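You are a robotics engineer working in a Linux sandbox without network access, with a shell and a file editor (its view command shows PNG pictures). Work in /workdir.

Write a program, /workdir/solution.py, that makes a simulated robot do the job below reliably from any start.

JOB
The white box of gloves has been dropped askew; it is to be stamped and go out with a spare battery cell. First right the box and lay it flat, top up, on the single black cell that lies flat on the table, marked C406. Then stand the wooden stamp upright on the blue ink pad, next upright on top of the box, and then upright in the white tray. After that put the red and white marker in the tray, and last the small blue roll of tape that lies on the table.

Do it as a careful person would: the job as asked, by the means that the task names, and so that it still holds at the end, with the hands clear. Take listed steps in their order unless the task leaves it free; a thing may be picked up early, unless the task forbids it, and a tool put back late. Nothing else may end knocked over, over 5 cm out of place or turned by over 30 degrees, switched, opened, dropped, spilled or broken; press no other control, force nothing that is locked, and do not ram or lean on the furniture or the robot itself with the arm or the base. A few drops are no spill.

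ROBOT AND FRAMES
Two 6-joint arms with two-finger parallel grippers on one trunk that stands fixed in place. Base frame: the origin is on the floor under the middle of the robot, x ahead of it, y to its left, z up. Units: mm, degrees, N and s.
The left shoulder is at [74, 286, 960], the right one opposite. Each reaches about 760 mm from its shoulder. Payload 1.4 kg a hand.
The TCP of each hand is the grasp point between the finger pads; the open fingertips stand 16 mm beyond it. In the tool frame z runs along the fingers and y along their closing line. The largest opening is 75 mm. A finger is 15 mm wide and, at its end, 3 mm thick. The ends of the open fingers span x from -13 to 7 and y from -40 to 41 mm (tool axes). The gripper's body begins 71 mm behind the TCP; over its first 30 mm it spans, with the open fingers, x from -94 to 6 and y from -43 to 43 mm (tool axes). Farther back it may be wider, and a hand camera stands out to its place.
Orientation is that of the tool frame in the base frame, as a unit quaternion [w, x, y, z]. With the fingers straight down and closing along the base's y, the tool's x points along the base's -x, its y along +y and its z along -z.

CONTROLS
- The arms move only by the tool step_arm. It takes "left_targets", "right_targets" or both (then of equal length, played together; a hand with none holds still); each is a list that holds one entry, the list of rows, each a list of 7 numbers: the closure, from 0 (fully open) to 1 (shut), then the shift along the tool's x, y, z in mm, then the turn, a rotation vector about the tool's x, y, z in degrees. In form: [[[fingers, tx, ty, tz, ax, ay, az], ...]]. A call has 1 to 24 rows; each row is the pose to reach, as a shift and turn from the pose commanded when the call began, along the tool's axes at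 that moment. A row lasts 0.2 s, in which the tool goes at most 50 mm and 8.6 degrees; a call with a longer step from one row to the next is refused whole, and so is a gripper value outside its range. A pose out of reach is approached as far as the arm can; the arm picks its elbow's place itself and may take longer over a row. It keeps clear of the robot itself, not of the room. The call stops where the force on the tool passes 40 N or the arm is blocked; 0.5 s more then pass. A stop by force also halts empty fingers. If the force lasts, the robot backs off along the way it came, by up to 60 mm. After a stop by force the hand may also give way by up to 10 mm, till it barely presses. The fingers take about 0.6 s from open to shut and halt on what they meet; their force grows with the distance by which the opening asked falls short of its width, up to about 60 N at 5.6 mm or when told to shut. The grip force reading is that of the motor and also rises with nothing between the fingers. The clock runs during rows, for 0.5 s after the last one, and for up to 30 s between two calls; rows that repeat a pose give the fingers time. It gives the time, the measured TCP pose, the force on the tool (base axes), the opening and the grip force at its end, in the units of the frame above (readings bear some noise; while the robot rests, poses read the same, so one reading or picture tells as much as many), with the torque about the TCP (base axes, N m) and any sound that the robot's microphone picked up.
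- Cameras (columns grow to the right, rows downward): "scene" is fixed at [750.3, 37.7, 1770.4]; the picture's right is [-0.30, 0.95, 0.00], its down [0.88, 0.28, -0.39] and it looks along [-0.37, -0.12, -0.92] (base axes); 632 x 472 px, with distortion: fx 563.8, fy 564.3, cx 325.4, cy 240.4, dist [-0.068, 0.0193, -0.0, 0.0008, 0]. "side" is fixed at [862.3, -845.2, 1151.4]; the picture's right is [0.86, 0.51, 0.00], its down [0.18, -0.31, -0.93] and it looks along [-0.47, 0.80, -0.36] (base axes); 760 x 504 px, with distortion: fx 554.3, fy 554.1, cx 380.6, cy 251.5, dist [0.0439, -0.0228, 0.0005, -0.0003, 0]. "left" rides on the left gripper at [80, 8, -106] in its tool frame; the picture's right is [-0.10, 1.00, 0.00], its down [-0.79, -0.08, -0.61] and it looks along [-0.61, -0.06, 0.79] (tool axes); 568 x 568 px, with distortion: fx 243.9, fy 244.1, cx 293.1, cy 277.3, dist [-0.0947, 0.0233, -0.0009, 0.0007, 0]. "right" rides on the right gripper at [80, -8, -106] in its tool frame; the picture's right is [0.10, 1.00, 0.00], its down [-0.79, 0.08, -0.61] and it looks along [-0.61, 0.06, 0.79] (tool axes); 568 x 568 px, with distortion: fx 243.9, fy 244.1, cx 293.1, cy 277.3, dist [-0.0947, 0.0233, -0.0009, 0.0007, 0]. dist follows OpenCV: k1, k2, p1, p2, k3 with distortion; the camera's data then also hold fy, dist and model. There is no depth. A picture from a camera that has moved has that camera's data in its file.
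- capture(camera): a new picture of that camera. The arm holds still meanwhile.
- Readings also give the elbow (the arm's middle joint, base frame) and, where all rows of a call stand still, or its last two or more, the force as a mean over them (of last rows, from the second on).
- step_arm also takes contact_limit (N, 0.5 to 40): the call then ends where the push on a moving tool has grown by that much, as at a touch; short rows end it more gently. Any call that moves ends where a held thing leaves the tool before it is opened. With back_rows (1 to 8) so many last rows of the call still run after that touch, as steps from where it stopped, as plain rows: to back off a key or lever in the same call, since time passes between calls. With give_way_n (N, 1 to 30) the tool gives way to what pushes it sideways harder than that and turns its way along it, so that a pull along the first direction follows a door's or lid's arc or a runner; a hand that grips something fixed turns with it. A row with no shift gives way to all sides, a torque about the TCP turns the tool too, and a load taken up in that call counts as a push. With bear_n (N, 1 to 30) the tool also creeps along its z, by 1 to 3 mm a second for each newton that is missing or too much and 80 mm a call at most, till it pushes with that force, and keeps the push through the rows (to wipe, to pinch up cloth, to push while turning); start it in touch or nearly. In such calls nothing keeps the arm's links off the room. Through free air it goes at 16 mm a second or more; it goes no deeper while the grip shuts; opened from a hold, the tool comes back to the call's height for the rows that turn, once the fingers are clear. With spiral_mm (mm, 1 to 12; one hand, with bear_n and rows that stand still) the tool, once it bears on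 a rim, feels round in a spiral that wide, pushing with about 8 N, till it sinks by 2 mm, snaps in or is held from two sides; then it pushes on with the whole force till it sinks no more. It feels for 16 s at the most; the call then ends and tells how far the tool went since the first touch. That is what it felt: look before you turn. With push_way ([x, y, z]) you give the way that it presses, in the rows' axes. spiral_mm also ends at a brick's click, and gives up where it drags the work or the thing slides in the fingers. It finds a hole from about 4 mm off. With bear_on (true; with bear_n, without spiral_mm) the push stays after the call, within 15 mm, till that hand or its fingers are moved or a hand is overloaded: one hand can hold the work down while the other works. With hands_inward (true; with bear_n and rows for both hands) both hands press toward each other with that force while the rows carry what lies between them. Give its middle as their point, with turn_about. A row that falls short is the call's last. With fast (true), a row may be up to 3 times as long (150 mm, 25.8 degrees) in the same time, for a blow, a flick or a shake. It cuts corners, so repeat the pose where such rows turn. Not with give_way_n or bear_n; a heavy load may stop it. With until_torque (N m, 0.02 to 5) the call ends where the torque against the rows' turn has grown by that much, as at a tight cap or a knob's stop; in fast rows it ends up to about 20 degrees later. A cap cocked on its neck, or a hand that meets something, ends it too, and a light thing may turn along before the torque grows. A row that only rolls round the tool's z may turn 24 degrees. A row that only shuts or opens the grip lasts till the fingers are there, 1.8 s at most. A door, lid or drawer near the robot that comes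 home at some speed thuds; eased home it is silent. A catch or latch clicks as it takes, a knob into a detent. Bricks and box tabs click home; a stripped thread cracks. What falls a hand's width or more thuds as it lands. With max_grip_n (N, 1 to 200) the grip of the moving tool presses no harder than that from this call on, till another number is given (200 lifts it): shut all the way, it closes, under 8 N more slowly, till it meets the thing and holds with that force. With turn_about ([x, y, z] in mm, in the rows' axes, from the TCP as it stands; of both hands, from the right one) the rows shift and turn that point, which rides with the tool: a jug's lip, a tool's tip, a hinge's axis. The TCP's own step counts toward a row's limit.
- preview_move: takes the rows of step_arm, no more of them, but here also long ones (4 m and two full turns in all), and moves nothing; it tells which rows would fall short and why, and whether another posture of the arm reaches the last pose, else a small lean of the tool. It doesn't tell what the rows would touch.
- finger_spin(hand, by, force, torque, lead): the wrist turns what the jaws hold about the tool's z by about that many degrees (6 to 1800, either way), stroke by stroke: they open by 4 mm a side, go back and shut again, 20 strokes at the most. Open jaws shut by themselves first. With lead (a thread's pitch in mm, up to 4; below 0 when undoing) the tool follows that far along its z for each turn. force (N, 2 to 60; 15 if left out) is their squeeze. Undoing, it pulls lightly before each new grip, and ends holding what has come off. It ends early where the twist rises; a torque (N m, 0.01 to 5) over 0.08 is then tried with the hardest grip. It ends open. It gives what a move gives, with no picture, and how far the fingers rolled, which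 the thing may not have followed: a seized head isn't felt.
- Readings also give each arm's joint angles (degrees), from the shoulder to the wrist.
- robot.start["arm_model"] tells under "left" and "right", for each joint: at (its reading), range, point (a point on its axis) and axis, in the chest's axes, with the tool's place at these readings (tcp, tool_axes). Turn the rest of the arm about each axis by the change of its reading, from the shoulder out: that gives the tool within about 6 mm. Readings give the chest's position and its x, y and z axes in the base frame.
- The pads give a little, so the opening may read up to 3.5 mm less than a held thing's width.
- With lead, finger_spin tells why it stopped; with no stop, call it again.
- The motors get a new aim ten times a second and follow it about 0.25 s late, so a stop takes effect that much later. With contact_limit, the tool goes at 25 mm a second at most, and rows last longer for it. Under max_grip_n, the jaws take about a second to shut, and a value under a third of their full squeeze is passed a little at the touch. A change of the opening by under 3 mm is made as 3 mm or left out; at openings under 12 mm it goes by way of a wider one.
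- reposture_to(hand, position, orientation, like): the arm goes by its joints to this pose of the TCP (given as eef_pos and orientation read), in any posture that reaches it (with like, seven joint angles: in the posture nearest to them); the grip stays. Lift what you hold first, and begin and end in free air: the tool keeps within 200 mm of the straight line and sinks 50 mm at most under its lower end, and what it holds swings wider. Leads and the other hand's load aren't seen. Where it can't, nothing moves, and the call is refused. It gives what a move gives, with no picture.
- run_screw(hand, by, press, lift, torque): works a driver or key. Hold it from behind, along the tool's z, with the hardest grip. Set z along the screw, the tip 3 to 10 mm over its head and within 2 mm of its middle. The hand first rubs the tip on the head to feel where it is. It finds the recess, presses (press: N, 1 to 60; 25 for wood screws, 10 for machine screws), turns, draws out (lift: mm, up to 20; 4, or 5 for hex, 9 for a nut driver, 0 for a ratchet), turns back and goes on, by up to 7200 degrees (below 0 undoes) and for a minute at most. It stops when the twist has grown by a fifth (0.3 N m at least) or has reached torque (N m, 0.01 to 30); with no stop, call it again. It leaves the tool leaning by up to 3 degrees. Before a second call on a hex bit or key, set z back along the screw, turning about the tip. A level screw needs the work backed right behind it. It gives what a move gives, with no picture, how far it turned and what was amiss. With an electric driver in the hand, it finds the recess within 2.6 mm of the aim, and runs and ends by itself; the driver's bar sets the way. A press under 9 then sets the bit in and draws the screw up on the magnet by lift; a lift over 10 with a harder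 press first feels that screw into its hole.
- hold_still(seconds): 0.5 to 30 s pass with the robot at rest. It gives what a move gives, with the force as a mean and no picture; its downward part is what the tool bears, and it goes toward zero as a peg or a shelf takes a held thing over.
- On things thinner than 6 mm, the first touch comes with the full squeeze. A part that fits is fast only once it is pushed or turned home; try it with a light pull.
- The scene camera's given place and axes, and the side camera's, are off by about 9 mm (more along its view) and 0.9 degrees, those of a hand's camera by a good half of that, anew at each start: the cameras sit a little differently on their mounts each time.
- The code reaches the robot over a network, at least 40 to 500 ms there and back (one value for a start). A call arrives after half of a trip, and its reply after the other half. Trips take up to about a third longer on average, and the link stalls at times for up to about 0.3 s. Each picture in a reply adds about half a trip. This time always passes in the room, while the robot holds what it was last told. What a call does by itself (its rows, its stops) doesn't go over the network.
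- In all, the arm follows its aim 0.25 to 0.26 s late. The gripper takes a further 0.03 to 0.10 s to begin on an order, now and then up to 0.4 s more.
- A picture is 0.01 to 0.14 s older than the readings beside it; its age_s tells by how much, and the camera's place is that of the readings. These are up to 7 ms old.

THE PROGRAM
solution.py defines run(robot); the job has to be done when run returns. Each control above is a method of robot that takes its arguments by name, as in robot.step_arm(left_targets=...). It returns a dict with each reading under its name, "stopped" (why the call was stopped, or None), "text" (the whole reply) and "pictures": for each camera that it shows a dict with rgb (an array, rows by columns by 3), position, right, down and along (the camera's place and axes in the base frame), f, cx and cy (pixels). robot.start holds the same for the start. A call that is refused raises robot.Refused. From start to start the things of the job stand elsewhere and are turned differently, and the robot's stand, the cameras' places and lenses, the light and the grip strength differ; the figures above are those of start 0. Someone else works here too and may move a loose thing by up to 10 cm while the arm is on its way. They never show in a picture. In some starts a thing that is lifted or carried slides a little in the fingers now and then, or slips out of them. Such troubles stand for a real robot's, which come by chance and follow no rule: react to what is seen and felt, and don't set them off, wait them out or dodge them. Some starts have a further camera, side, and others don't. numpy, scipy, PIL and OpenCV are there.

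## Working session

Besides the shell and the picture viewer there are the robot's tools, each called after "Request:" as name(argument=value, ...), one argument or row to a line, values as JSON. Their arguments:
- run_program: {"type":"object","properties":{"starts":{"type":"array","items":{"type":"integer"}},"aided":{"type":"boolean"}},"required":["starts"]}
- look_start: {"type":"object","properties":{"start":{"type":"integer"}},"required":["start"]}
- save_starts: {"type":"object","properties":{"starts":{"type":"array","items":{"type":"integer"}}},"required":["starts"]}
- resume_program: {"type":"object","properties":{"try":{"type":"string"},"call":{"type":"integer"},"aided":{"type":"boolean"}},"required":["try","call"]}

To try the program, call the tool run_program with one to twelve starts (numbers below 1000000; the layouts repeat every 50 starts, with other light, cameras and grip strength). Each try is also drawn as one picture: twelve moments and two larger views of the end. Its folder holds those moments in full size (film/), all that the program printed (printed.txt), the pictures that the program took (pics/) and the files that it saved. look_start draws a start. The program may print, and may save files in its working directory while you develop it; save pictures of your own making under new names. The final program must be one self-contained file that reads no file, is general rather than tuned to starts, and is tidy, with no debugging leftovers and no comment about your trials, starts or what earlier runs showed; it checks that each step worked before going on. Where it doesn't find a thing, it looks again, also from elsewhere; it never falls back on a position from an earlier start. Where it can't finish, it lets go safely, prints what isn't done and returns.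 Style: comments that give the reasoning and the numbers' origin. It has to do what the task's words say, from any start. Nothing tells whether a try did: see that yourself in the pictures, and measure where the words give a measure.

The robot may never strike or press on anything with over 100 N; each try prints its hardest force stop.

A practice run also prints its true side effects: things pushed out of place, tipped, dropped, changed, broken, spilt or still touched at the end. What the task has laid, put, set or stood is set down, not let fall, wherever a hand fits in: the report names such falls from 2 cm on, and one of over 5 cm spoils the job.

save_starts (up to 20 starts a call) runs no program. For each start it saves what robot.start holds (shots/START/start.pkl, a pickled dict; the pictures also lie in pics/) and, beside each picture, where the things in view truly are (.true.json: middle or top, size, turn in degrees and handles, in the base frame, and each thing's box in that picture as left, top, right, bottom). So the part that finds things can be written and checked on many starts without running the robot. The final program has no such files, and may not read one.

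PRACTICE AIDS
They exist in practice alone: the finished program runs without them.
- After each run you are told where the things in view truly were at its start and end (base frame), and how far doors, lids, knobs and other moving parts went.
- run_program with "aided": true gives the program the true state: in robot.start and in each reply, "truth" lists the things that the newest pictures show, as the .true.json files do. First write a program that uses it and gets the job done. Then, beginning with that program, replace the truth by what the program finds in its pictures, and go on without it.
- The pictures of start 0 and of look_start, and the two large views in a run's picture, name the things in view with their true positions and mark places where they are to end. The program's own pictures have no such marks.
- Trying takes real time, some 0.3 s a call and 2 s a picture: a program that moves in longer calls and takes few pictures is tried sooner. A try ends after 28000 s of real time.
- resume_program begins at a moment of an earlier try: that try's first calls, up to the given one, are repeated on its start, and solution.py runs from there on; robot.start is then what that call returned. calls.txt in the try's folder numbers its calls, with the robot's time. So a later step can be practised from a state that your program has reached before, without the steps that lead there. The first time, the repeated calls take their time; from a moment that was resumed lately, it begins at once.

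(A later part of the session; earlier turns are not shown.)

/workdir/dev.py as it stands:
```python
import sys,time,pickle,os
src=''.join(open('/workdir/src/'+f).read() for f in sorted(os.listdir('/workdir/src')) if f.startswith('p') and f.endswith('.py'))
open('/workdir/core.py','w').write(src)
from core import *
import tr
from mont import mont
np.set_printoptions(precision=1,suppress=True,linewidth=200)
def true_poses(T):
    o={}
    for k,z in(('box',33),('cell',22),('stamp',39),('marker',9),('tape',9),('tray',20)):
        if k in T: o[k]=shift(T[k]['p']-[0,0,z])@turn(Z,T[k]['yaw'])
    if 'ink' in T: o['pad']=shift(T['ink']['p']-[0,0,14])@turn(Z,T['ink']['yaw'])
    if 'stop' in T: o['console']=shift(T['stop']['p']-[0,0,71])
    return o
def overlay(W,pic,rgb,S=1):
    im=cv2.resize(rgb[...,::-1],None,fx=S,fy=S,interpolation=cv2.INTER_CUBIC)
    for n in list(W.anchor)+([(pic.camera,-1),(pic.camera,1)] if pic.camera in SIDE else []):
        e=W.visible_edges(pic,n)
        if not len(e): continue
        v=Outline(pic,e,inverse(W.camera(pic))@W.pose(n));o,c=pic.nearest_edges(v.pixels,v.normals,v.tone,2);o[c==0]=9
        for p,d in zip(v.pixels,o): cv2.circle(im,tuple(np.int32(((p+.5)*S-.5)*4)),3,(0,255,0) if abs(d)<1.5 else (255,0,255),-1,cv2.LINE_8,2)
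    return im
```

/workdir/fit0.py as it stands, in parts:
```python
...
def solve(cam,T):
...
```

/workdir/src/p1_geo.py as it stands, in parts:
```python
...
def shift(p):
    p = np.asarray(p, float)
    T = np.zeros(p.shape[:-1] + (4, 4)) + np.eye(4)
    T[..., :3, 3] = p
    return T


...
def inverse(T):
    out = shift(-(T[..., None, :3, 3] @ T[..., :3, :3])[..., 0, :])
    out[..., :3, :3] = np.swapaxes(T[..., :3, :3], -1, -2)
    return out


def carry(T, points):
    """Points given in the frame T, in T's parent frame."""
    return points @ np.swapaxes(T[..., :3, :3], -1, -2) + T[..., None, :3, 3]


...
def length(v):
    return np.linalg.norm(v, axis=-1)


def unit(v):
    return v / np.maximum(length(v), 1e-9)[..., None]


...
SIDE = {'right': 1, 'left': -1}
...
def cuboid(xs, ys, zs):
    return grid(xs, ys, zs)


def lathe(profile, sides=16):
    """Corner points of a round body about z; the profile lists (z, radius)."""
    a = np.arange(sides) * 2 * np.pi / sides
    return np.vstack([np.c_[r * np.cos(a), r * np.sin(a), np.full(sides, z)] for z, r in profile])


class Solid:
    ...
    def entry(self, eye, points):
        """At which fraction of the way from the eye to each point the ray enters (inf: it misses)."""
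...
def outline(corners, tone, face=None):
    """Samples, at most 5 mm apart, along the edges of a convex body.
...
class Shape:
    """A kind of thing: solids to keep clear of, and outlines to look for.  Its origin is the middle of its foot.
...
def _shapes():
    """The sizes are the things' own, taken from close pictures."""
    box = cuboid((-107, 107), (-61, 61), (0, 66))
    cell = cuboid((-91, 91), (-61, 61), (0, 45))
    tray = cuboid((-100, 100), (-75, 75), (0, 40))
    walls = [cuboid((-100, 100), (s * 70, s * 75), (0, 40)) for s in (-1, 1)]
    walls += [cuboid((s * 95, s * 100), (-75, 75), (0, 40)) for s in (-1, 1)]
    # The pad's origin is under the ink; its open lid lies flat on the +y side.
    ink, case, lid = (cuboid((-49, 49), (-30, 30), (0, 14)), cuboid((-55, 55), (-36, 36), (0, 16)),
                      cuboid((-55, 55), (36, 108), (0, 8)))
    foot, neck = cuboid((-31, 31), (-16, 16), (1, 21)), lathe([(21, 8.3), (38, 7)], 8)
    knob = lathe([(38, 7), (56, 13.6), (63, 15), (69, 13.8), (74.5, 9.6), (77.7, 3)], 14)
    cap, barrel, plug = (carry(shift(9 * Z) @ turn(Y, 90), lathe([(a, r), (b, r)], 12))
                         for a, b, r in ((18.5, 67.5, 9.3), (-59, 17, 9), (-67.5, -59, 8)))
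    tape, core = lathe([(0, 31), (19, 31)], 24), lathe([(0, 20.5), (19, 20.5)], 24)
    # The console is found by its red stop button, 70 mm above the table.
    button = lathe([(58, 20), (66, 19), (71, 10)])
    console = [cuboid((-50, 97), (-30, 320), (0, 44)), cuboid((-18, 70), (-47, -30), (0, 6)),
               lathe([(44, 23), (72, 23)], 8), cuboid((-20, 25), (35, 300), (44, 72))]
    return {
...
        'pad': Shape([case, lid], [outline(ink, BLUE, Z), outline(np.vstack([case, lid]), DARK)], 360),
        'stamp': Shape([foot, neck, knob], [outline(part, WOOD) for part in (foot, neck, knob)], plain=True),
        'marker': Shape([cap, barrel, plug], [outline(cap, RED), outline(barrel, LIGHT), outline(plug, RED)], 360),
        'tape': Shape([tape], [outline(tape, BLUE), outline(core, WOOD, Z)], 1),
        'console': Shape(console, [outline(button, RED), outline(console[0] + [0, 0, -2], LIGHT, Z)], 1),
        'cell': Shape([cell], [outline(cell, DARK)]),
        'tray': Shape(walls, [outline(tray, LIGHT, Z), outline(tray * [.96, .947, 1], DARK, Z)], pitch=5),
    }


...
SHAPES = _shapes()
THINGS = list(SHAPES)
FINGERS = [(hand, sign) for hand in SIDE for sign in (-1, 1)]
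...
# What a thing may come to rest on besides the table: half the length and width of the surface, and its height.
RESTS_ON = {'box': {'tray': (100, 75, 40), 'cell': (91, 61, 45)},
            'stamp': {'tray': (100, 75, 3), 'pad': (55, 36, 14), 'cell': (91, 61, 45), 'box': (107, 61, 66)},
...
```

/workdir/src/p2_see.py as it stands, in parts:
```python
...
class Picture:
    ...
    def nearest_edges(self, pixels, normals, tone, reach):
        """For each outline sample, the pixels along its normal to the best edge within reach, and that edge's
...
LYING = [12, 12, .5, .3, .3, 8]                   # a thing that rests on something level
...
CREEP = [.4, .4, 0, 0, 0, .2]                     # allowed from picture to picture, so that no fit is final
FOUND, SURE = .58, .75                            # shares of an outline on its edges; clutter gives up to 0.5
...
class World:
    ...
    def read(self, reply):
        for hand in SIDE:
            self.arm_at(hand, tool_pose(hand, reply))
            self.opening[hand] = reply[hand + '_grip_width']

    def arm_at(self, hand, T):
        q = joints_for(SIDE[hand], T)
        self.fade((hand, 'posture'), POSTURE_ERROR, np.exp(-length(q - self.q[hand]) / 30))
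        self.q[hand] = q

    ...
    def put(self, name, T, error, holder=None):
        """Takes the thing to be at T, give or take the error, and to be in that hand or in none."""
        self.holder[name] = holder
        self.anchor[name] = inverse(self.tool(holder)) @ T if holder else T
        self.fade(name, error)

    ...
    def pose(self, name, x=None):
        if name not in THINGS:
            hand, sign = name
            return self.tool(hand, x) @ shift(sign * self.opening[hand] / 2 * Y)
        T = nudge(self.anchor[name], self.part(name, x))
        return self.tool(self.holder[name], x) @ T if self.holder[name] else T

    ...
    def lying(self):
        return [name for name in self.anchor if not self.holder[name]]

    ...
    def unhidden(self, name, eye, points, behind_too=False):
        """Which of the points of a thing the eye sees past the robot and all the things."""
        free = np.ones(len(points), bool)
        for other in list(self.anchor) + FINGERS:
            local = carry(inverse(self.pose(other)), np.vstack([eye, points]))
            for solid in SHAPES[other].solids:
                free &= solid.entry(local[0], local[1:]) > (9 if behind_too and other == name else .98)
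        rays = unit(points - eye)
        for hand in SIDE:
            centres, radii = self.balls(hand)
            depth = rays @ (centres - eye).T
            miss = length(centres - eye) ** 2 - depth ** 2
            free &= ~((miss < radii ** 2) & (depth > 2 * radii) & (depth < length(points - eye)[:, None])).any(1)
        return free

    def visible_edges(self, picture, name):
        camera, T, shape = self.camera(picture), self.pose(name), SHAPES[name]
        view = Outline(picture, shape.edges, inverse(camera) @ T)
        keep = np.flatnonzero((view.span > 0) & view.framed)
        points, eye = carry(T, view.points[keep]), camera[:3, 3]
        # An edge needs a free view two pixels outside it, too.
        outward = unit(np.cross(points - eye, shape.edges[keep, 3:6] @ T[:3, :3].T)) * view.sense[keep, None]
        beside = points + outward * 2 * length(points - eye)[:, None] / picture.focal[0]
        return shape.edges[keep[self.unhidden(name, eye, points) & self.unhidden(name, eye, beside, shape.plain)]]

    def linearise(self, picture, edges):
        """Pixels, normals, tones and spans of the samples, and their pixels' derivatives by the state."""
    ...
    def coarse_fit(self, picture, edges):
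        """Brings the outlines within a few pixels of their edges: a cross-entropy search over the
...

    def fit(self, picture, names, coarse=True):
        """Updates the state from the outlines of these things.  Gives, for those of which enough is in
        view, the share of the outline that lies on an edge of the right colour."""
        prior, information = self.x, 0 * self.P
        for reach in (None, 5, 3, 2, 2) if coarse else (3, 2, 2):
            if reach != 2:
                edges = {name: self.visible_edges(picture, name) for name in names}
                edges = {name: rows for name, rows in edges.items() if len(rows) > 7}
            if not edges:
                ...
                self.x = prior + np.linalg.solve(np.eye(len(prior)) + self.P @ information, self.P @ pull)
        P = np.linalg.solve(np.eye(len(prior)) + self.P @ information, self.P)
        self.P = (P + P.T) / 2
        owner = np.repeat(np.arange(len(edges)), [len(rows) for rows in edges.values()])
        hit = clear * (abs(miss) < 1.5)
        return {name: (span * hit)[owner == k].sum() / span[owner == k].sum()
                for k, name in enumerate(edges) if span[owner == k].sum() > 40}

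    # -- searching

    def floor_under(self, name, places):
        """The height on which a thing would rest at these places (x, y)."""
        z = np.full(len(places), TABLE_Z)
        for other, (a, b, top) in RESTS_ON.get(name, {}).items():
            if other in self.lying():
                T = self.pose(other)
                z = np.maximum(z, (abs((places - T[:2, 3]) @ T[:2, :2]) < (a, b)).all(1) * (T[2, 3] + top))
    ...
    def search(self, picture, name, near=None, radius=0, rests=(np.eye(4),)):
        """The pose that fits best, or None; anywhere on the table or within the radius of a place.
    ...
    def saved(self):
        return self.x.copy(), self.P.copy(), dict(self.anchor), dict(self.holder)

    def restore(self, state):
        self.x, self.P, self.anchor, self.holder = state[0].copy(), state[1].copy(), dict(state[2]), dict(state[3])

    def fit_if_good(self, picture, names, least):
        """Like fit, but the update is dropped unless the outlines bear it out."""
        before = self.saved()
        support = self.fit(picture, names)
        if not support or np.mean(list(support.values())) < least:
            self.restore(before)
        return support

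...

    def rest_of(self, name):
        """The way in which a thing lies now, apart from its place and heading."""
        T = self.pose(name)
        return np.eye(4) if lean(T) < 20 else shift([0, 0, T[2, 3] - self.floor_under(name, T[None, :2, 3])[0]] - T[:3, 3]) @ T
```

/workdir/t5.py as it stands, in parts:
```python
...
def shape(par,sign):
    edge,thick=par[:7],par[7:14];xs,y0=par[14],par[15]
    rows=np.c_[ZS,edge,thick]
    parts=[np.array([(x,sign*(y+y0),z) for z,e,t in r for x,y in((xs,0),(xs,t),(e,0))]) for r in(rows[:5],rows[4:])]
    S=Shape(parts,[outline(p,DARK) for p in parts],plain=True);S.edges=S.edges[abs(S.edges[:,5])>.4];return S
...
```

View /workdir/v/a.png

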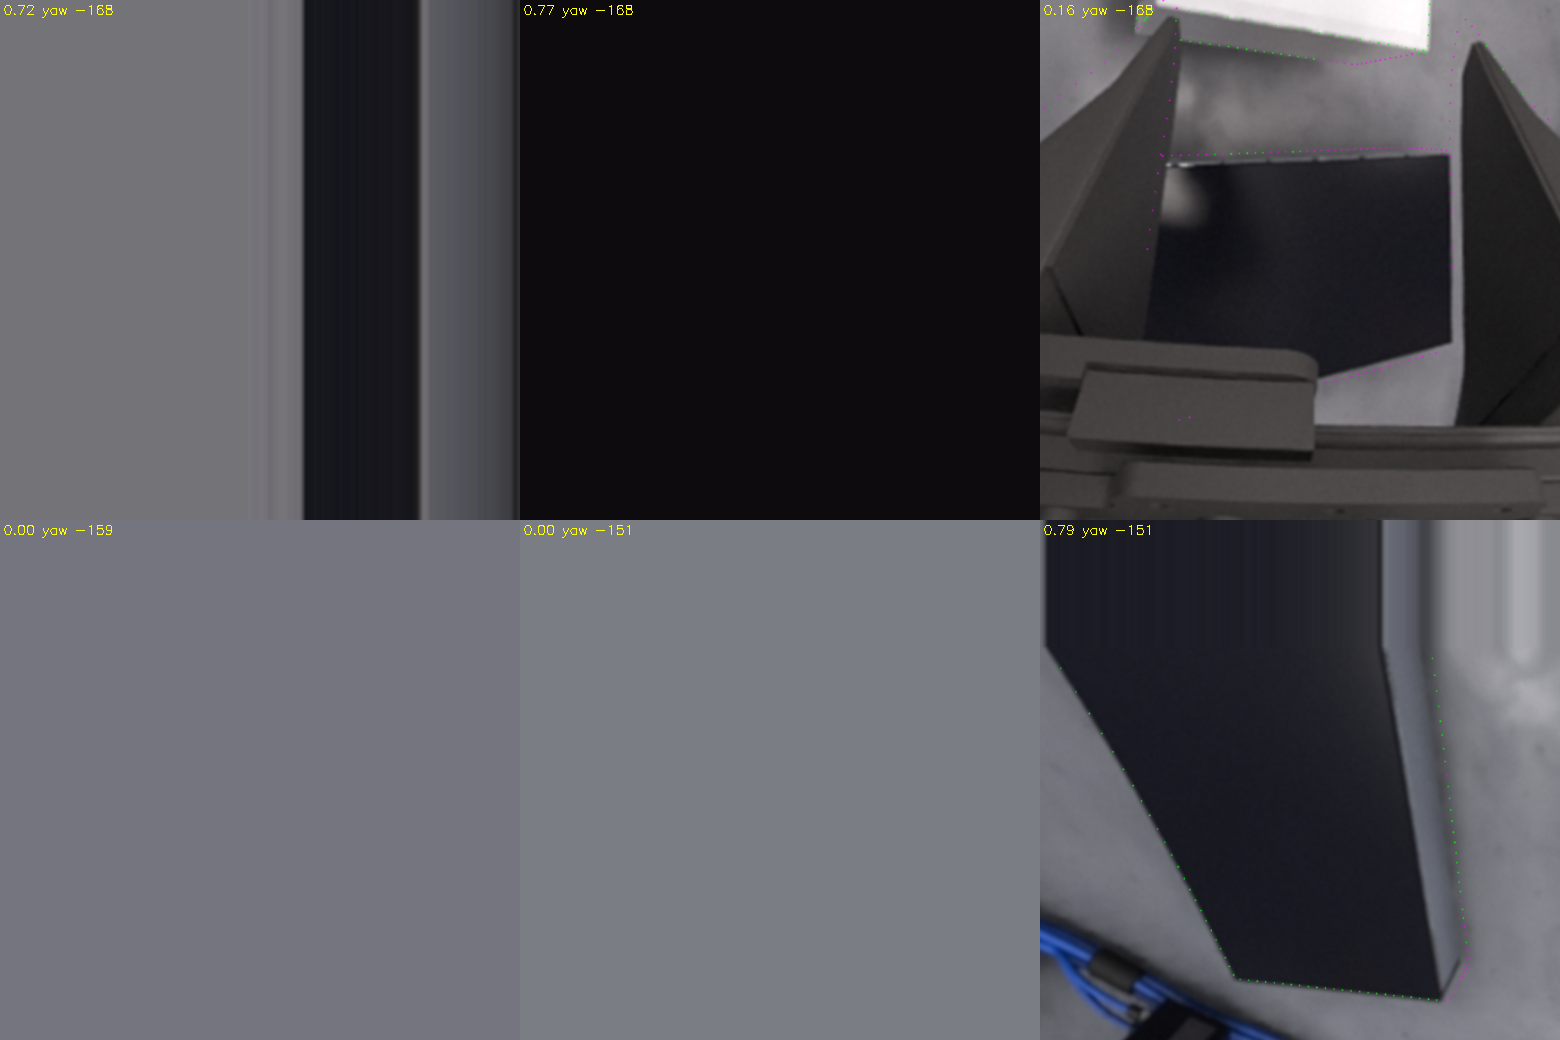

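```bash
cd /workdir/src; python3 - <<'E'
s=open('p1_geo.py').read()
s=s.replace("cell = cuboid((-91, 91), (-61, 61), (0, 45))","cell = cuboid((-91, 91), (-58, 58), (0, 45))       # its terminals stand 6 mm out of one long side")
s=s.replace("Shape([cell], [outline(cell, DARK)])","Shape([cell * [1, 1.09, 1]], [outline(cell, DARK)])")
s=s.replace("cuboid((-49, 49), (-30, 30), (0, 14)), cuboid((-55, 55), (-36, 36), (0, 16)),\n                      cuboid((-55, 55), (36, 108), (0, 8)))","cuboid((-51, 51), (-32, 32), (0, 14.5)), cuboid((-54, 54), (-35.5, 36), (0, 16)),\n                      cuboid((-54, 54), (36, 108), (0, 9)))")
s=s.replace("foot, neck = cuboid((-31, 31), (-16, 16), (1, 21)), lathe([(21, 8.3), (38, 7)], 8)","foot, wood = cuboid((-31, 31), (-15.5, 15.5), (0, 19)), cuboid((-30.2, 30.2), (-14.3, 14.3), (5, 17.5))\n    neck = lathe([(19, 8), (38, 7)], 8)")
s=s.replace("for part in (foot, neck, knob)], plain","for part in (wood, neck, knob)], plain").replace("Shape([foot, neck, knob],","Shape([foot, neck, knob],")
s=s.replace("outline(core, WOOD, Z)","outline(core, LIGHT, Z)")
s=s.replace("button = lathe([(58, 20), (66, 19), (71, 10)])","button = lathe([(56, 21), (63, 21), (68, 13)])").replace("console = [cuboid((-50, 97), (-30, 320), (0, 44))","console = [cuboid((-49, 93), (-29, 323), (0, 42))").replace("console[0] + [0, 0, -2]","console[0]")
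s=s.replace("lathe([(44, 23), (72, 23)], 8), cuboid((-20, 25), (35, 300), (44, 72))","lathe([(42, 23), (72, 23)], 8), cuboid((-20, 25), (35, 300), (42, 72))")
s=s.replace("tray * [.96, .947, 1]","tray * [.965, .952, 1]").replace("(91, 61, 45)","(91, 58, 45)")
open('p1_geo.py','w').write(s)

s=open('p2_see.py').read()
s=s.replace('''                free &= solid.entry(local[0], local[1:]) > (9 if behind_too and other == name else .98)''','''                # A thing's own solids are up to 5 mm larger than its outlines, so they hide only from 9 mm on.
                gap = (1 - solid.entry(local[0], local[1:])) * length(points - eye)
                free &= gap < (2 if other != name else -999 if behind_too else 9)''')
open('p2_see.py','w').write(s)
E
grep -n "behind_too" p2_see.py
```

```text
190:    def unhidden(self, name, eye, points, behind_too=False):
198:                free &= gap < (2 if other != name else -999 if behind_too else 9)
```

```bash
cd /workdir/src; python3 - <<'E'
s=open('p1_geo.py').read()
s=s.replace("foot, wood = cuboid((-31, 31), (-15.5, 15.5), (0, 19)), cuboid((-30.2, 30.2), (-14.3, 14.3), (5, 17.5))\n    neck = lathe([(19, 8), (38, 7)], 8)","foot = cuboid((-30.2, 30.2), (-14.3, 14.3), (5, 17.5))     # the wood; the rubber is under it\n    neck = lathe([(17.5, 8), (38, 7)], 8)").replace("(wood, neck, knob)","(foot, neck, knob)")
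open('p1_geo.py','w').write(s)
s=open('p2_see.py').read()
a=s.index("    def unhidden(");b=s.index("        rays = unit(points - eye)")
s=s[:a]+'''    def unhidden(self, name, eye, points):
        """Which of the points just outside a thing's outline the eye sees past the robot and the things."""
        free = np.ones(len(points), bool)
        for other in list(self.anchor) + FINGERS:
            local = carry(inverse(self.pose(other)), np.vstack([eye, points]))
            for solid in SHAPES[other].solids if other != name or SHAPES[name].plain else ():
                entry = solid.entry(local[0], local[1:])
                free &= np.isinf(entry) if other == name else (1 - entry) * length(points - eye) < 4
'''+s[b:]
s=s.replace('''        # An edge needs a free view two pixels outside it, too.
        outward = unit(np.cross(points - eye, shape.edges[keep, 3:6] @ T[:3, :3].T)) * view.sense[keep, None]
        beside = points + outward * 2 * length(points - eye)[:, None] / picture.focal[0]
        return shape.edges[keep[self.unhidden(name, eye, points) & self.unhidden(name, eye, beside, shape.plain)]]
''','''        # An edge needs a free view of a few pixels beside it.
        outward = unit(np.cross(points - eye, shape.edges[keep, 3:6] @ T[:3, :3].T)) * view.sense[keep, None]
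        pixel = outward * length(points - eye)[:, None] / picture.focal[0]
        return shape.edges[keep[self.unhidden(name, eye, points + .4 * pixel)
                                & self.unhidden(name, eye, points + 2.5 * pixel)]]
''')
a=s.index("    def fit(self");b=s.index("    # -- searching")
s=s[:a]+'''    def fit(self, picture, names, start=None):
        """Updates the state from the outlines of these things, beginning at `start` or with a coarse search.

        For each thing of which enough is in view it gives the support, that is the share of the
        outline which lies on an edge of the right tone, and the outline's length in pixels.
        """
        prior = self.x
        self.x = prior if start is None else start
        for reach in (None, 5, 3, 2, 2) if start is None else (3, 2, 2):
            if reach != 2:
                edges = {name: self.visible_edges(picture, name) for name in names}
                edges = {name: rows for name, rows in edges.items() if len(rows) > 7}
            if not edges:
                self.x = prior
                return {}, {}
            if reach is None:
                self.coarse_fit(picture, edges)
                continue
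            pixels, normals, tone, span, J = self.linearise(picture, edges)
            J = np.einsum('nk,nkp->np', normals, J)
            offset, clear = picture.nearest_edges(pixels, normals, tone, reach)
            origin = self.x
            for _ in range(4):
                # Neighbouring samples err alike: 30 pixels of edge count as one measurement, good to 0.7 pixels.
                miss = offset - J @ (self.x - origin)
                weight = clear * span / 30 / .7 ** 2 / (1 + (miss / (reach / 3)) ** 2)
                gain = np.eye(len(prior)) + self.P @ J.T @ (weight[:, None] * J)
                self.x = prior + np.linalg.solve(gain, self.P @ J.T @ (weight * (offset + J @ (origin - prior))))
        P = np.linalg.solve(gain, self.P)
        self.P = (P + P.T) / 2
        owner = np.repeat(np.arange(len(edges)), [len(rows) for rows in edges.values()])
        spans, hits = np.bincount(owner, span), np.bincount(owner, span * clear * (abs(miss) < 1.5))
        kept = [(name, k) for k, name in enumerate(edges) if spans[k] > 40]
        return {name: hits[k] / spans[k] for name, k in kept}, {name: spans[k] for name, k in kept}

'''+s[b:]
a=s.index("    def fit_if_good");b=s.index("    def rest_of")
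s=s[:a]+'''    def best_fit(self, picture, names, least):
        """Fits up to three times, as the coarse search can go astray, and gives the supports.  The update
        is dropped unless the mean support reaches `least`."""
        before = self.saved()
        best = -1, before, {}
        for _ in range(3):
            support, spans = self.fit(picture, names)
            mean = np.average(list(support.values()), weights=np.sqrt(list(spans.values()))) if support else 0
            if mean > best[0]:
                best = mean, self.saved(), support
            self.restore(before)
            if mean > .72 or not support:
                break
        if best[0] >= least:
            self.restore(best[1])
        return best[2]

    def candidate(self, picture, name, near, radius, rests):
        """Searches for a thing and tries the find out.  Gives its pose and its support."""
        T = self.search(picture, name, near, radius, rests)
        if T is None:
            return None, 0
        before = self.saved()
        self.put(name, T, LYING)
        support, T = self.fit(picture, [name], self.x)[0].get(name, 0), self.pose(name)
        self.restore(before)
        return T, support

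    def observe(self, picture, seek=()):
        """Updates everything from one picture, and gives the support of each thing in view.

        A thing that doesn't fit is searched for around its old place, since someone may have moved
        it; the things in `seek` are searched for on the whole table.
        """
        hand = picture.camera
        if hand in SIDE:
            # The picture's own pose is newer than the last reading: the arm may have been settling.
            self.arm_at(hand, picture.given @ inverse(self.mount[hand]))
            self.best_fit(picture, [(hand, -1), (hand, 1)], .5)
        for name in self.lying():
            self.P[self.slot[name], self.slot[name]] += np.diag(np.square(CREEP))
        before = self.saved()
        support = self.best_fit(picture, self.lying(), .5)
        moved = {}
        for name in THINGS:
            old = support.get(name, 0)
            if self.holder.get(name) or old > SURE or not (name in seek or name in support):
                continue
            near, radius = (None, 0) if name in seek else (self.pose(name)[:3, 3], 40 if old > FOUND else 130)
            rests = [np.eye(4)] if name not in self.anchor else [self.rest_of(name)]
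            if name == 'box' and 'tray' not in self.anchor:
                rests = [shift(40 * Z)]       # it was dropped onto the tray, which it mostly hides
            if name == 'tray' and near is None:
                if 'box' not in self.anchor:
                    continue
                near, radius = self.pose('box')[:3, 3], 70
            T, new = self.candidate(picture, name, near, radius, rests)
            if new > max(FOUND, old + .2):
                moved[name] = T
                self.put(name, T, LYING)
        misfits = [name for name, share in support.items() if share < .4 and name not in moved]
        if moved or misfits:
            # The wrong outlines may have pulled at the rest, so the picture is taken in anew without them.
            fitted = self.x
            self.restore(before)
            for name, T in moved.items():
                self.put(name, T, LYING)
            support.update(self.fit(picture, [name for name in self.lying() if name not in misfits], fitted)[0])
        for name in self.anchor:
            if self.holder[name]:
                support.update(self.best_fit(picture, [name], .45))
        self.moved = moved
        return support

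'''+s[b:]
open('p2_see.py','w').write(s)
E
cd ..; export OMP_NUM_THREADS=1 OPENBLAS_NUM_THREADS=1; (python3 t4.py 1 17 > o1.txt &  python3 t4.py 5 > o2.txt; wait); cat o1.txt o2.txt | sed 's/mv \[\] //' | awk '!/^[0-9]+ [rl] / || /mv/ || $1<2 || $1==22 || /box[0-6][0-9] /'
```

```text
1 4.8s {'box': 0.94, 'pad': 1.0, 'stamp': 1.0, 'marker': 0.95, 'tape': 1.0, 'cell': 0.75, 'tray': 0.93} box0.8 pad1.0 sta0.8 mar1.2 tap0.8 cel0.4 tra1.7 off [ -5.6 -18.6] -0.6
0 r 1.0s box96 cel85 con70 mv ['console'] d 14.4 1.1
1 r 1.1s box82 pad66 mar81 tap93 cel69 con69 d 3.5 0.3
9 r 0.8s box98 mar78 tra85 con68 mv ['console'] d 0.3 0.5
12 r 1.1s box84 pad99 sta89 mar84 tap84 cel84 con71 mv ['cell'] d 2.9 0.5
18 r 1.1s box88 pad58 sta100 mar85 tap82 cel63 con67 mv ['cell'] d 2.7 0.3
22 l 0.8s box94 cel84 con65 d 6.2 1.8
23 l 1.1s box94 sta75 mar86 tap100 cel61 con63 mv ['cell'] d 2.2 0.5
24 l 0.7s box98 pad85 sta98 mar81 cel95 tra89 mv ['cell'] d 4.7 0.4
box1.3 pad1.1 sta1.1 mar0.9 tap2.0 cel2.2 tra2.0 con7.4 off [ -2.4 -10.5] 0.2
right [array([-0.7, -0.9,  3.2,  0.4,  0.3,  0.1]), array([-0.5, -0.1,  0.1, -0.4, -0.6, -0.4]), array([-7. , -7.7,  3.2])]
left [array([  0.1,  -3.7, -16.3,  -0.2,   0.2,   0.2]), array([-0.4,  0.2, -0. ,  0.9, -1.6,  0.1]), array([ 0.4, -4.5,  1.6])]
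17 3.2s {'box': 0.97, 'pad': 1.0, 'stamp': 1.0, 'marker': 0.95, 'tape': 1.0, 'console': 0.81, 'cell': 0.74, 'tray': 0.95} box0.8 pad1.0 sta1.0 mar0.6 tap1.3 cel0.8 tra1.6 off [-4.9  7.7] -0.0
0 r 0.8s box83 sta84 mar75 tap53 con47 cel100 d 13.2 3.1
1 r 0.7s box88 mar88 tap69 con72 mv ['console'] d 5.7 0.9
7 r 0.9s box91 tap100 con63 cel99 tra59 mv ['console'] d 2.2 1.1
22 l 0.6s box99 pad95 sta92 tap100 cel99 tra87 d 9.0 5.2
box0.4 pad2.5 sta0.5 mar1.2 tap0.9 cel1.5 tra1.8 off [-5.4  3.2] 0.0
right [array([-0. , -4.1, 10.5,  0.2,  0.1, -0.3]), array([ 0.5,  0.7, -0.8,  4.1,  1.5, -2.7]), array([ 5.3,  5.8, -1.1])]
left [array([ 10.2,   5. , -17.8,  -0.1,   0.2,   0.1]), array([ 0.7,  0.3,  0.1,  0.3,  2. , -4.5]), array([-5. , -0.2,  2.9])]
5 3.4s {'box': 1.0, 'pad': 0.82, 'stamp': 1.0, 'marker': 0.96, 'tape': 1.0, 'console': 0.73, 'cell': 0.72, 'tray': 0.84} box49.5 pad114.1 sta78.5 mar64.4 tap31.4 con15.2 cel363.0 tra47.5 off [-15.1  31.5] 10.3
0 r 1.9s box52 mar29 tap85 con56 d 17.5 2.0
1 r 0.6s box99 mar90 tap95 con58 tra85 d 15.0 3.9
16 r 1.7s box87 sta82 mar87 tap70 con69 cel42 tra79 mv ['console'] d 2.3 0.3
21 r 2.1s box16 mar100 tap7 con25 mv ['marker'] d 0.2 0.0
22 l 0.8s box90 sta99 mar94 tap100 con43 tra81 mv ['marker'] d 10.8 4.0
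box50.2 pad115.7 sta78.8 mar64.8 tap31.1 con17.8 cel364.9 tra46.5 off [-36.2  27.2] 11.3
right [array([-1.4, -5.2, 13.6,  0.2,  0.6, -0.2]), array([-0.7,  0.4, -0.5,  3.9,  0.6,  0.7]), array([20.7,  1.8, -1.9])]
left [array([-3.2, -2.4,  1.8, -0.1, -0.2,  0.2]), array([-0.4,  0.2,  0. , -0.3, -1.3, -3.9]), array([9.9, 1.5, 2.5])]
```

```bash
cd /workdir && ls && cat src/p1_geo.py
```

```text
cal.py
core.py
crops.py
dev.py
e1.py
e2.py
e3.py
e4.py
e5.py
fing.pkl
fing.py
fit0.pkl
fit0.py
fit1.py
fit2.py
fit3.py
kin.py
lib0.py
mont.py
o1.txt
o2.txt
ob.py
pics
prof.py
runs
shape_obs.pkl
shots
solution.py
src
st1.py
st2.py
st3.py
start0
summ.py
sweep.pkl
sweep.py
t1.py
t2.py
t3.py
t4.py
t5.py
t6.py
t7.py
t8.py
tr.py
v
vis0.py
"""Lays the box of gloves on the cell, stamps it, and clears the stamp, marker and tape into the tray.

The things are known by shape and colour, and their outlines are fitted to the pictures.
One Kalman filter holds their poses together with the errors of the cameras and of the arms'
readings, so every picture also teaches where the fingers truly are.  Grasps, set-downs and
ways are chosen by trying many of them against a model of the hand and of the table's things.

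Units are mm and degrees.  A pose is a 4 x 4 matrix; most functions take whole arrays of them.
"""
import itertools

import cv2
import numpy as np
from scipy.spatial import ConvexHull
from scipy.spatial.transform import Rotation

X, Y, Z = np.eye(3)


# ---------------------------------------------------------------- poses

def shift(p):
    p = np.asarray(p, float)
    T = np.zeros(p.shape[:-1] + (4, 4)) + np.eye(4)
    T[..., :3, 3] = p
    return T


def turn(axis, degrees=1.):
    """The turn by the rotation vector axis * degrees (Rodrigues' formula)."""
    v = np.radians(np.asarray(axis, float) * np.asarray(degrees, float)[..., None])
    a = np.linalg.norm(v, axis=-1)[..., None, None] / np.pi
    K = np.cross(np.eye(3), v[..., None, :])
    T = shift(0 * v)
    T[..., :3, :3] += np.sinc(a) * K + np.sinc(a / 2) ** 2 / 2 * (K @ K)
    return T


def inverse(T):
    out = shift(-(T[..., None, :3, 3] @ T[..., :3, :3])[..., 0, :])
    out[..., :3, :3] = np.swapaxes(T[..., :3, :3], -1, -2)
    return out


def carry(T, points):
    """Points given in the frame T, in T's parent frame."""
    return points @ np.swapaxes(T[..., :3, :3], -1, -2) + T[..., None, :3, 3]


def nudge(T, step):
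    """T shifted by step[:3] and turned about its own origin by step[3:], both in the parent's axes."""
    step = np.asarray(step, float)
    out = turn(step[..., 3:]) @ T
    out[..., :3, 3] = T[..., :3, 3] + step[..., :3]
    return out


def between(A, B):
    """The step for which nudge(A, step) is B."""
    return np.r_[B[:3, 3] - A[:3, 3], Rotation.from_matrix(B[:3, :3] @ A[:3, :3].T).as_rotvec(degrees=True)]


def length(v):
    return np.linalg.norm(v, axis=-1)


def unit(v):
    return v / np.maximum(length(v), 1e-9)[..., None]


def grid(*axes):
    """Every combination of the axes' values, one in a row."""
    return np.array(list(itertools.product(*axes)), float)


def heading(T):
    return np.degrees(np.arctan2(T[..., 1, 0], T[..., 0, 0]))


def lean(T):
    """The angle between the frame's z and the vertical."""
    return np.degrees(np.arccos(np.clip(T[..., 2, 2], -1, 1)))


# ---------------------------------------------------------------- the arms

# The links and joint ranges are those of robot.start["arm_model"]; the left arm mirrors the right.
SIDE = {'right': 1, 'left': -1}
UPPER_ARM, FOREARM, WRIST_LINK = 264., np.hypot(245, 60), 74.
ELBOW_OFFSET = np.degrees(np.arctan2(60, 245))
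TCP_FROM_WRIST = np.array([44., 0, 166.3])
JOINT_MIN = np.array([-148., -88, 2, -88, 2, -118])
JOINT_MAX = np.array([173., 118, 175, 88, 178, 118])
AHEAD = turn(Y, 90)     # fingers pointing ahead, closing along y, camera below


def arm_base(side):
    return np.array([60., -300. * side, 960.])


def forward(side, q):
    """The tool's pose at joint angles q, and the shoulder, elbow and two wrist points."""
    q = np.moveaxis(np.asarray(q, float), -1, 0)
    swivel = turn(Z, side * q[0])
    points = [arm_base(side) + 20 * swivel[..., :3, 0]]
    for link, angle in ((UPPER_ARM, q[1]), (FOREARM, q[1] + q[2] - ELBOW_OFFSET), (WRIST_LINK, q[1] + q[2] + q[3])):
        angle = np.radians(angle)[..., None]
        points.append(points[-1] + link * (swivel[..., :3, 0] * np.sin(angle) + Z * np.cos(angle)))
    wrist = swivel @ turn(Y, q[1] + q[2] + q[3] - 90) @ turn(Z, side * (90 - q[4])) @ turn(X, side * q[5])
    return shift(points[-1]) @ wrist @ AHEAD @ shift(TCP_FROM_WRIST), points


def joints_for(side, T):
    """The joint angles for the tool pose T; a pose too far away comes out with the elbow straight."""
    wrist = T[..., :3, 3] - T[..., :3, :3] @ TCP_FROM_WRIST - arm_base(side)
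    swivel = np.degrees(np.arctan2(wrist[..., 1], wrist[..., 0]))
    M = turn(Z, -swivel) @ T @ AHEAD.T
    pitch = np.arctan2(-M[..., 2, 0], M[..., 0, 0])
    out = length(wrist[..., :2]) - 20 - WRIST_LINK * np.cos(pitch)
    up = wrist[..., 2] + WRIST_LINK * np.sin(pitch)
    bend = np.arccos(np.clip((out ** 2 + up ** 2 - UPPER_ARM ** 2 - FOREARM ** 2) / (2 * UPPER_ARM * FOREARM), -1, 1))
    shoulder = np.degrees(np.arctan2(out, up) - np.arctan2(FOREARM * np.sin(bend), UPPER_ARM + FOREARM * np.cos(bend)))
    elbow = np.degrees(bend) + ELBOW_OFFSET
    yaw = np.degrees(np.arcsin(np.clip(M[..., 1, 0], -1, 1)))
    roll = np.degrees(np.arctan2(-M[..., 1, 2], M[..., 1, 1]))
    return np.stack([side * swivel, shoulder, elbow, np.degrees(pitch) + 90 - shoulder - elbow,
                     90 - side * yaw, side * roll], -1)


def joint_room(q):
    """Degrees to the nearest joint limit.  The last 14 degrees of elbow bend give only 4 mm of
    reach, so they don't count, and the rest counts half."""
    return np.minimum(np.minimum(q - JOINT_MIN, JOINT_MAX - q).min(-1), (q[..., 2] - ELBOW_OFFSET - 14) / 2)


def tool_pose(hand, reply):
    """The TCP's pose as a reply reads it."""
    T = shift(reply[hand + '_eef_pos'])
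    T[:3, :3] = Rotation.from_quat(np.roll(reply[hand + '_orientation'], -1)).as_matrix()
    return T


# A finger is a pointed plate with a straight edge at x = 8.  Rows: z, the x of its slanting edge,
# its thickness; measured in the hand cameras' pictures.
FINGER = np.array([[16.5, 5, .5], [13.8, -1, 1.2], [10.3, -7.5, 2.5], [-.4, -17.5, 4.3], [-13, -24.7, 6.5],
                   [-32, -37.5, 14.5], [-41, -50, 18.5], [-52, -80, 23.3], [-58, -94, 23.5], [-70, -94, 24]])


def _finger_points():
    points = []
    for z in np.r_[16.5, 12:-71:-8.2]:
        edge, thick = (np.interp(-z, -FINGER[:, 0], FINGER[:, k]) for k in (1, 2))
        for x in np.linspace(edge, 8, int((8 - edge) / 18) + 2):
            points += [(x, 0, z), (x, thick, z)]
    return np.array(points)


FINGER_POINTS = _finger_points()


def arm_balls(side, q):
    """Balls (centres, radii) that cover the gripper's body, its motor and camera, the wrist and the arm."""
    T, (shoulder, elbow, wrist, last) = forward(side, q)
    body = np.vstack([np.c_[grid((-80, -56, -32, -8), (-29, 0, 29), [-86]), np.full(12, 17)],
                      [(-44, 0, z, 32) for z in (-112, -135, -158, -180)],
                      [(x, -8 * side, -118, 9) for x in (0, 16, 32, 48, 64)], [(88, -8 * side, -116, 19)]])
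    across = turn(Z, side * np.asarray(q)[..., 0])[..., :3, 1]
    motor = np.cross(unit(last - wrist), across)      # the wrist's yaw motor stands out this way
    arm = [last + 62 * motor, (last + wrist) / 2 + 20 * motor, wrist]
    arm += [a + (b - a) * k for a, b in ((wrist, elbow), (elbow, shoulder)) for k in np.arange(1, 7) / 6]
    return np.concatenate([carry(T, body[:, :3]), np.stack(arm, -2)], -2), np.r_[body[:, 3], np.full(len(arm), 39)]


# ---------------------------------------------------------------- shapes

WOOD, RED, BLUE, LIGHT, DARK, ANY, WHITE = range(7)     # what sets an outline's inside off from its outside


def cuboid(xs, ys, zs):
    return grid(xs, ys, zs)


def lathe(profile, sides=16):
    """Corner points of a round body about z; the profile lists (z, radius)."""
    a = np.arange(sides) * 2 * np.pi / sides
    return np.vstack([np.c_[r * np.cos(a), r * np.sin(a), np.full(sides, z)] for z, r in profile])


class Solid:
    """A convex body: the planes that bound it and a ball around it."""

    def __init__(self, corners):
        self.corners = np.asarray(corners, float)
        self.planes = np.unique(ConvexHull(self.corners).equations.round(4), axis=0)
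        self.middle = (self.corners.min(0) + self.corners.max(0)) / 2
        self.radius = length(self.corners - self.middle).max()

    def distance(self, points):
        """Signed distance; near corners it errs on the short, safe side."""
        return (points @ self.planes[:, :3].T + self.planes[:, 3]).max(-1)

    def entry(self, eye, points):
        """At which fraction of the way from the eye to each point the ray enters (inf: it misses)."""
        height = self.planes[:, :3] @ eye + self.planes[:, 3]
        sink = (eye - points) @ self.planes[:, :3].T
        t = height / np.where(abs(sink) < 1e-9, 1e-9, sink)
        enter, leave = np.where(sink > -1e-9, t, 0).max(1), np.where(sink > -1e-9, np.inf, t).min(1)
        return np.where(enter < leave, enter, np.inf)


def outline(corners, tone, face=None):
    """Samples, at most 5 mm apart, along the edges of a convex body.

    A sample shows when exactly one of the two planes beside it faces the camera, that is on the
    silhouette.  With a face (given by its normal) only that face's edges are taken, and they show
    whenever it does.  Columns: point, direction, both planes, length, tone.
    """
    corners = np.asarray(corners, float)
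    hull = ConvexHull(corners)
    rows = []
    for i, k in np.ndindex(hull.neighbors.shape):
        j = hull.neighbors[i, k]
        one, other = hull.equations[i], hull.equations[j]
        if one[:3] @ other[:3] > .9999 or (j < i if face is None else one[:3] @ face < .99):
            continue
        a, b = corners[np.delete(hull.simplices[i], k)]
        n = int(np.ceil(length(b - a) / 5))
        rows += [np.r_[a + (b - a) * (m + .5) / n, unit(np.cross(one[:3], other[:3])), one,
                       other if face is None else [0, 0, 0, -1], length(b - a) / n, tone] for m in range(n)]
    return np.array(rows)


class Shape:
    """A kind of thing: solids to keep clear of, and outlines to look for.  Its origin is the middle of its foot.

    period: the turn about the vertical after which it looks the same.
    plain: all of one colour, so that no edge shows where it overlaps itself.
    pitch: how closely a search has to try it; thin lines need a fine one.
    """

    def __init__(self, solids, outlines, period=180, plain=False, pitch=12):
        self.solids = [Solid(s) for s in solids]
        self.corners = np.vstack(solids)
        self.edges = np.vstack(outlines)
        self.period, self.plain, self.pitch = period, plain, pitch


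def _shapes():
    """The sizes are the things' own, taken from close pictures."""
    box = cuboid((-107, 107), (-61, 61), (0, 66))
    cell = cuboid((-91, 91), (-58, 58), (0, 45))       # its terminals stand 6 mm out of one long side
    tray = cuboid((-100, 100), (-75, 75), (0, 40))
    walls = [cuboid((-100, 100), (s * 70, s * 75), (0, 40)) for s in (-1, 1)]
    walls += [cuboid((s * 95, s * 100), (-75, 75), (0, 40)) for s in (-1, 1)]
    # The pad's origin is under the ink; its open lid lies flat on the +y side.
    ink, case, lid = (cuboid((-51, 51), (-32, 32), (0, 14.5)), cuboid((-54, 54), (-35.5, 36), (0, 16)),
                      cuboid((-54, 54), (36, 108), (0, 9)))
    foot = cuboid((-30.2, 30.2), (-14.3, 14.3), (5, 17.5))     # the wood; the rubber is under it
    neck = lathe([(17.5, 8), (38, 7)], 8)
    knob = lathe([(38, 7), (56, 13.6), (63, 15), (69, 13.8), (74.5, 9.6), (77.7, 3)], 14)
    cap, barrel, plug = (carry(shift(9 * Z) @ turn(Y, 90), lathe([(a, r), (b, r)], 12))
                         for a, b, r in ((18.5, 67.5, 9.3), (-59, 17, 9), (-67.5, -59, 8)))
    tape, core = lathe([(0, 31), (19, 31)], 24), lathe([(0, 20.5), (19, 20.5)], 24)
    # The console is found by its red stop button, 70 mm above the table.
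    button = lathe([(56, 21), (63, 21), (68, 13)])
    console = [cuboid((-49, 93), (-29, 323), (0, 42)), cuboid((-18, 70), (-47, -30), (0, 6)),
               lathe([(42, 23), (72, 23)], 8), cuboid((-20, 25), (35, 300), (42, 72))]
    return {
        'box': Shape([box], [outline(box, WHITE, Z)] + [outline(box, ANY, n) for n in (X, -X, Y, -Y)]),
        'pad': Shape([case, lid], [outline(ink, BLUE, Z), outline(np.vstack([case, lid]), DARK)], 360),
        'stamp': Shape([foot, neck, knob], [outline(part, WOOD) for part in (foot, neck, knob)], plain=True),
        'marker': Shape([cap, barrel, plug], [outline(cap, RED), outline(barrel, LIGHT), outline(plug, RED)], 360),
        'tape': Shape([tape], [outline(tape, BLUE), outline(core, LIGHT, Z)], 1),
        'console': Shape(console, [outline(button, RED), outline(console[0], LIGHT, Z)], 1),
        'cell': Shape([cell * [1, 1.09, 1]], [outline(cell, DARK)]),
        'tray': Shape(walls, [outline(tray, LIGHT, Z), outline(tray * [.965, .952, 1], DARK, Z)], pitch=5),
    }


def _finger_shape(sign):
    """A finger, with its origin on its inner face level with the TCP; in parts, as its back is hollow."""
    parts = [np.array([(x, sign * y, z) for z, edge, thick in rows for x, y in ((8, 0), (8, thick), (edge, 0))])
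             for rows in (FINGER[:5], FINGER[4:6], FINGER[5:8])]
    edges = np.vstack([outline(part, DARK) for part in parts[:2]])
    return Shape(parts, [edges[abs(edges[:, 5]) > .4]], plain=True)     # only the edges that run along it


TABLE_Z = 720.
SHAPES = _shapes()
THINGS = list(SHAPES)
FINGERS = [(hand, sign) for hand in SIDE for sign in (-1, 1)]
SHAPES.update({finger: _finger_shape(finger[1]) for finger in FINGERS})
# The cell fixture and its hoses are bolted to the same table as the console; these are in the console's frame.
FIXTURE = [Solid(cuboid((190, 600), (-1100, -530), (0, 85))), Solid(cuboid((240, 600), (-1100, -440), (0, 330))),
           Solid(cuboid((285, 600), (-440, -340), (0, 330)))]
# What a thing may come to rest on besides the table: half the length and width of the surface, and its height.
RESTS_ON = {'box': {'tray': (100, 75, 40), 'cell': (91, 58, 45)},
            'stamp': {'tray': (100, 75, 3), 'pad': (55, 36, 14), 'cell': (91, 58, 45), 'box': (107, 61, 66)},
            'marker': {'tray': (100, 75, 3)}, 'tape': {'tray': (100, 75, 3)}}
```

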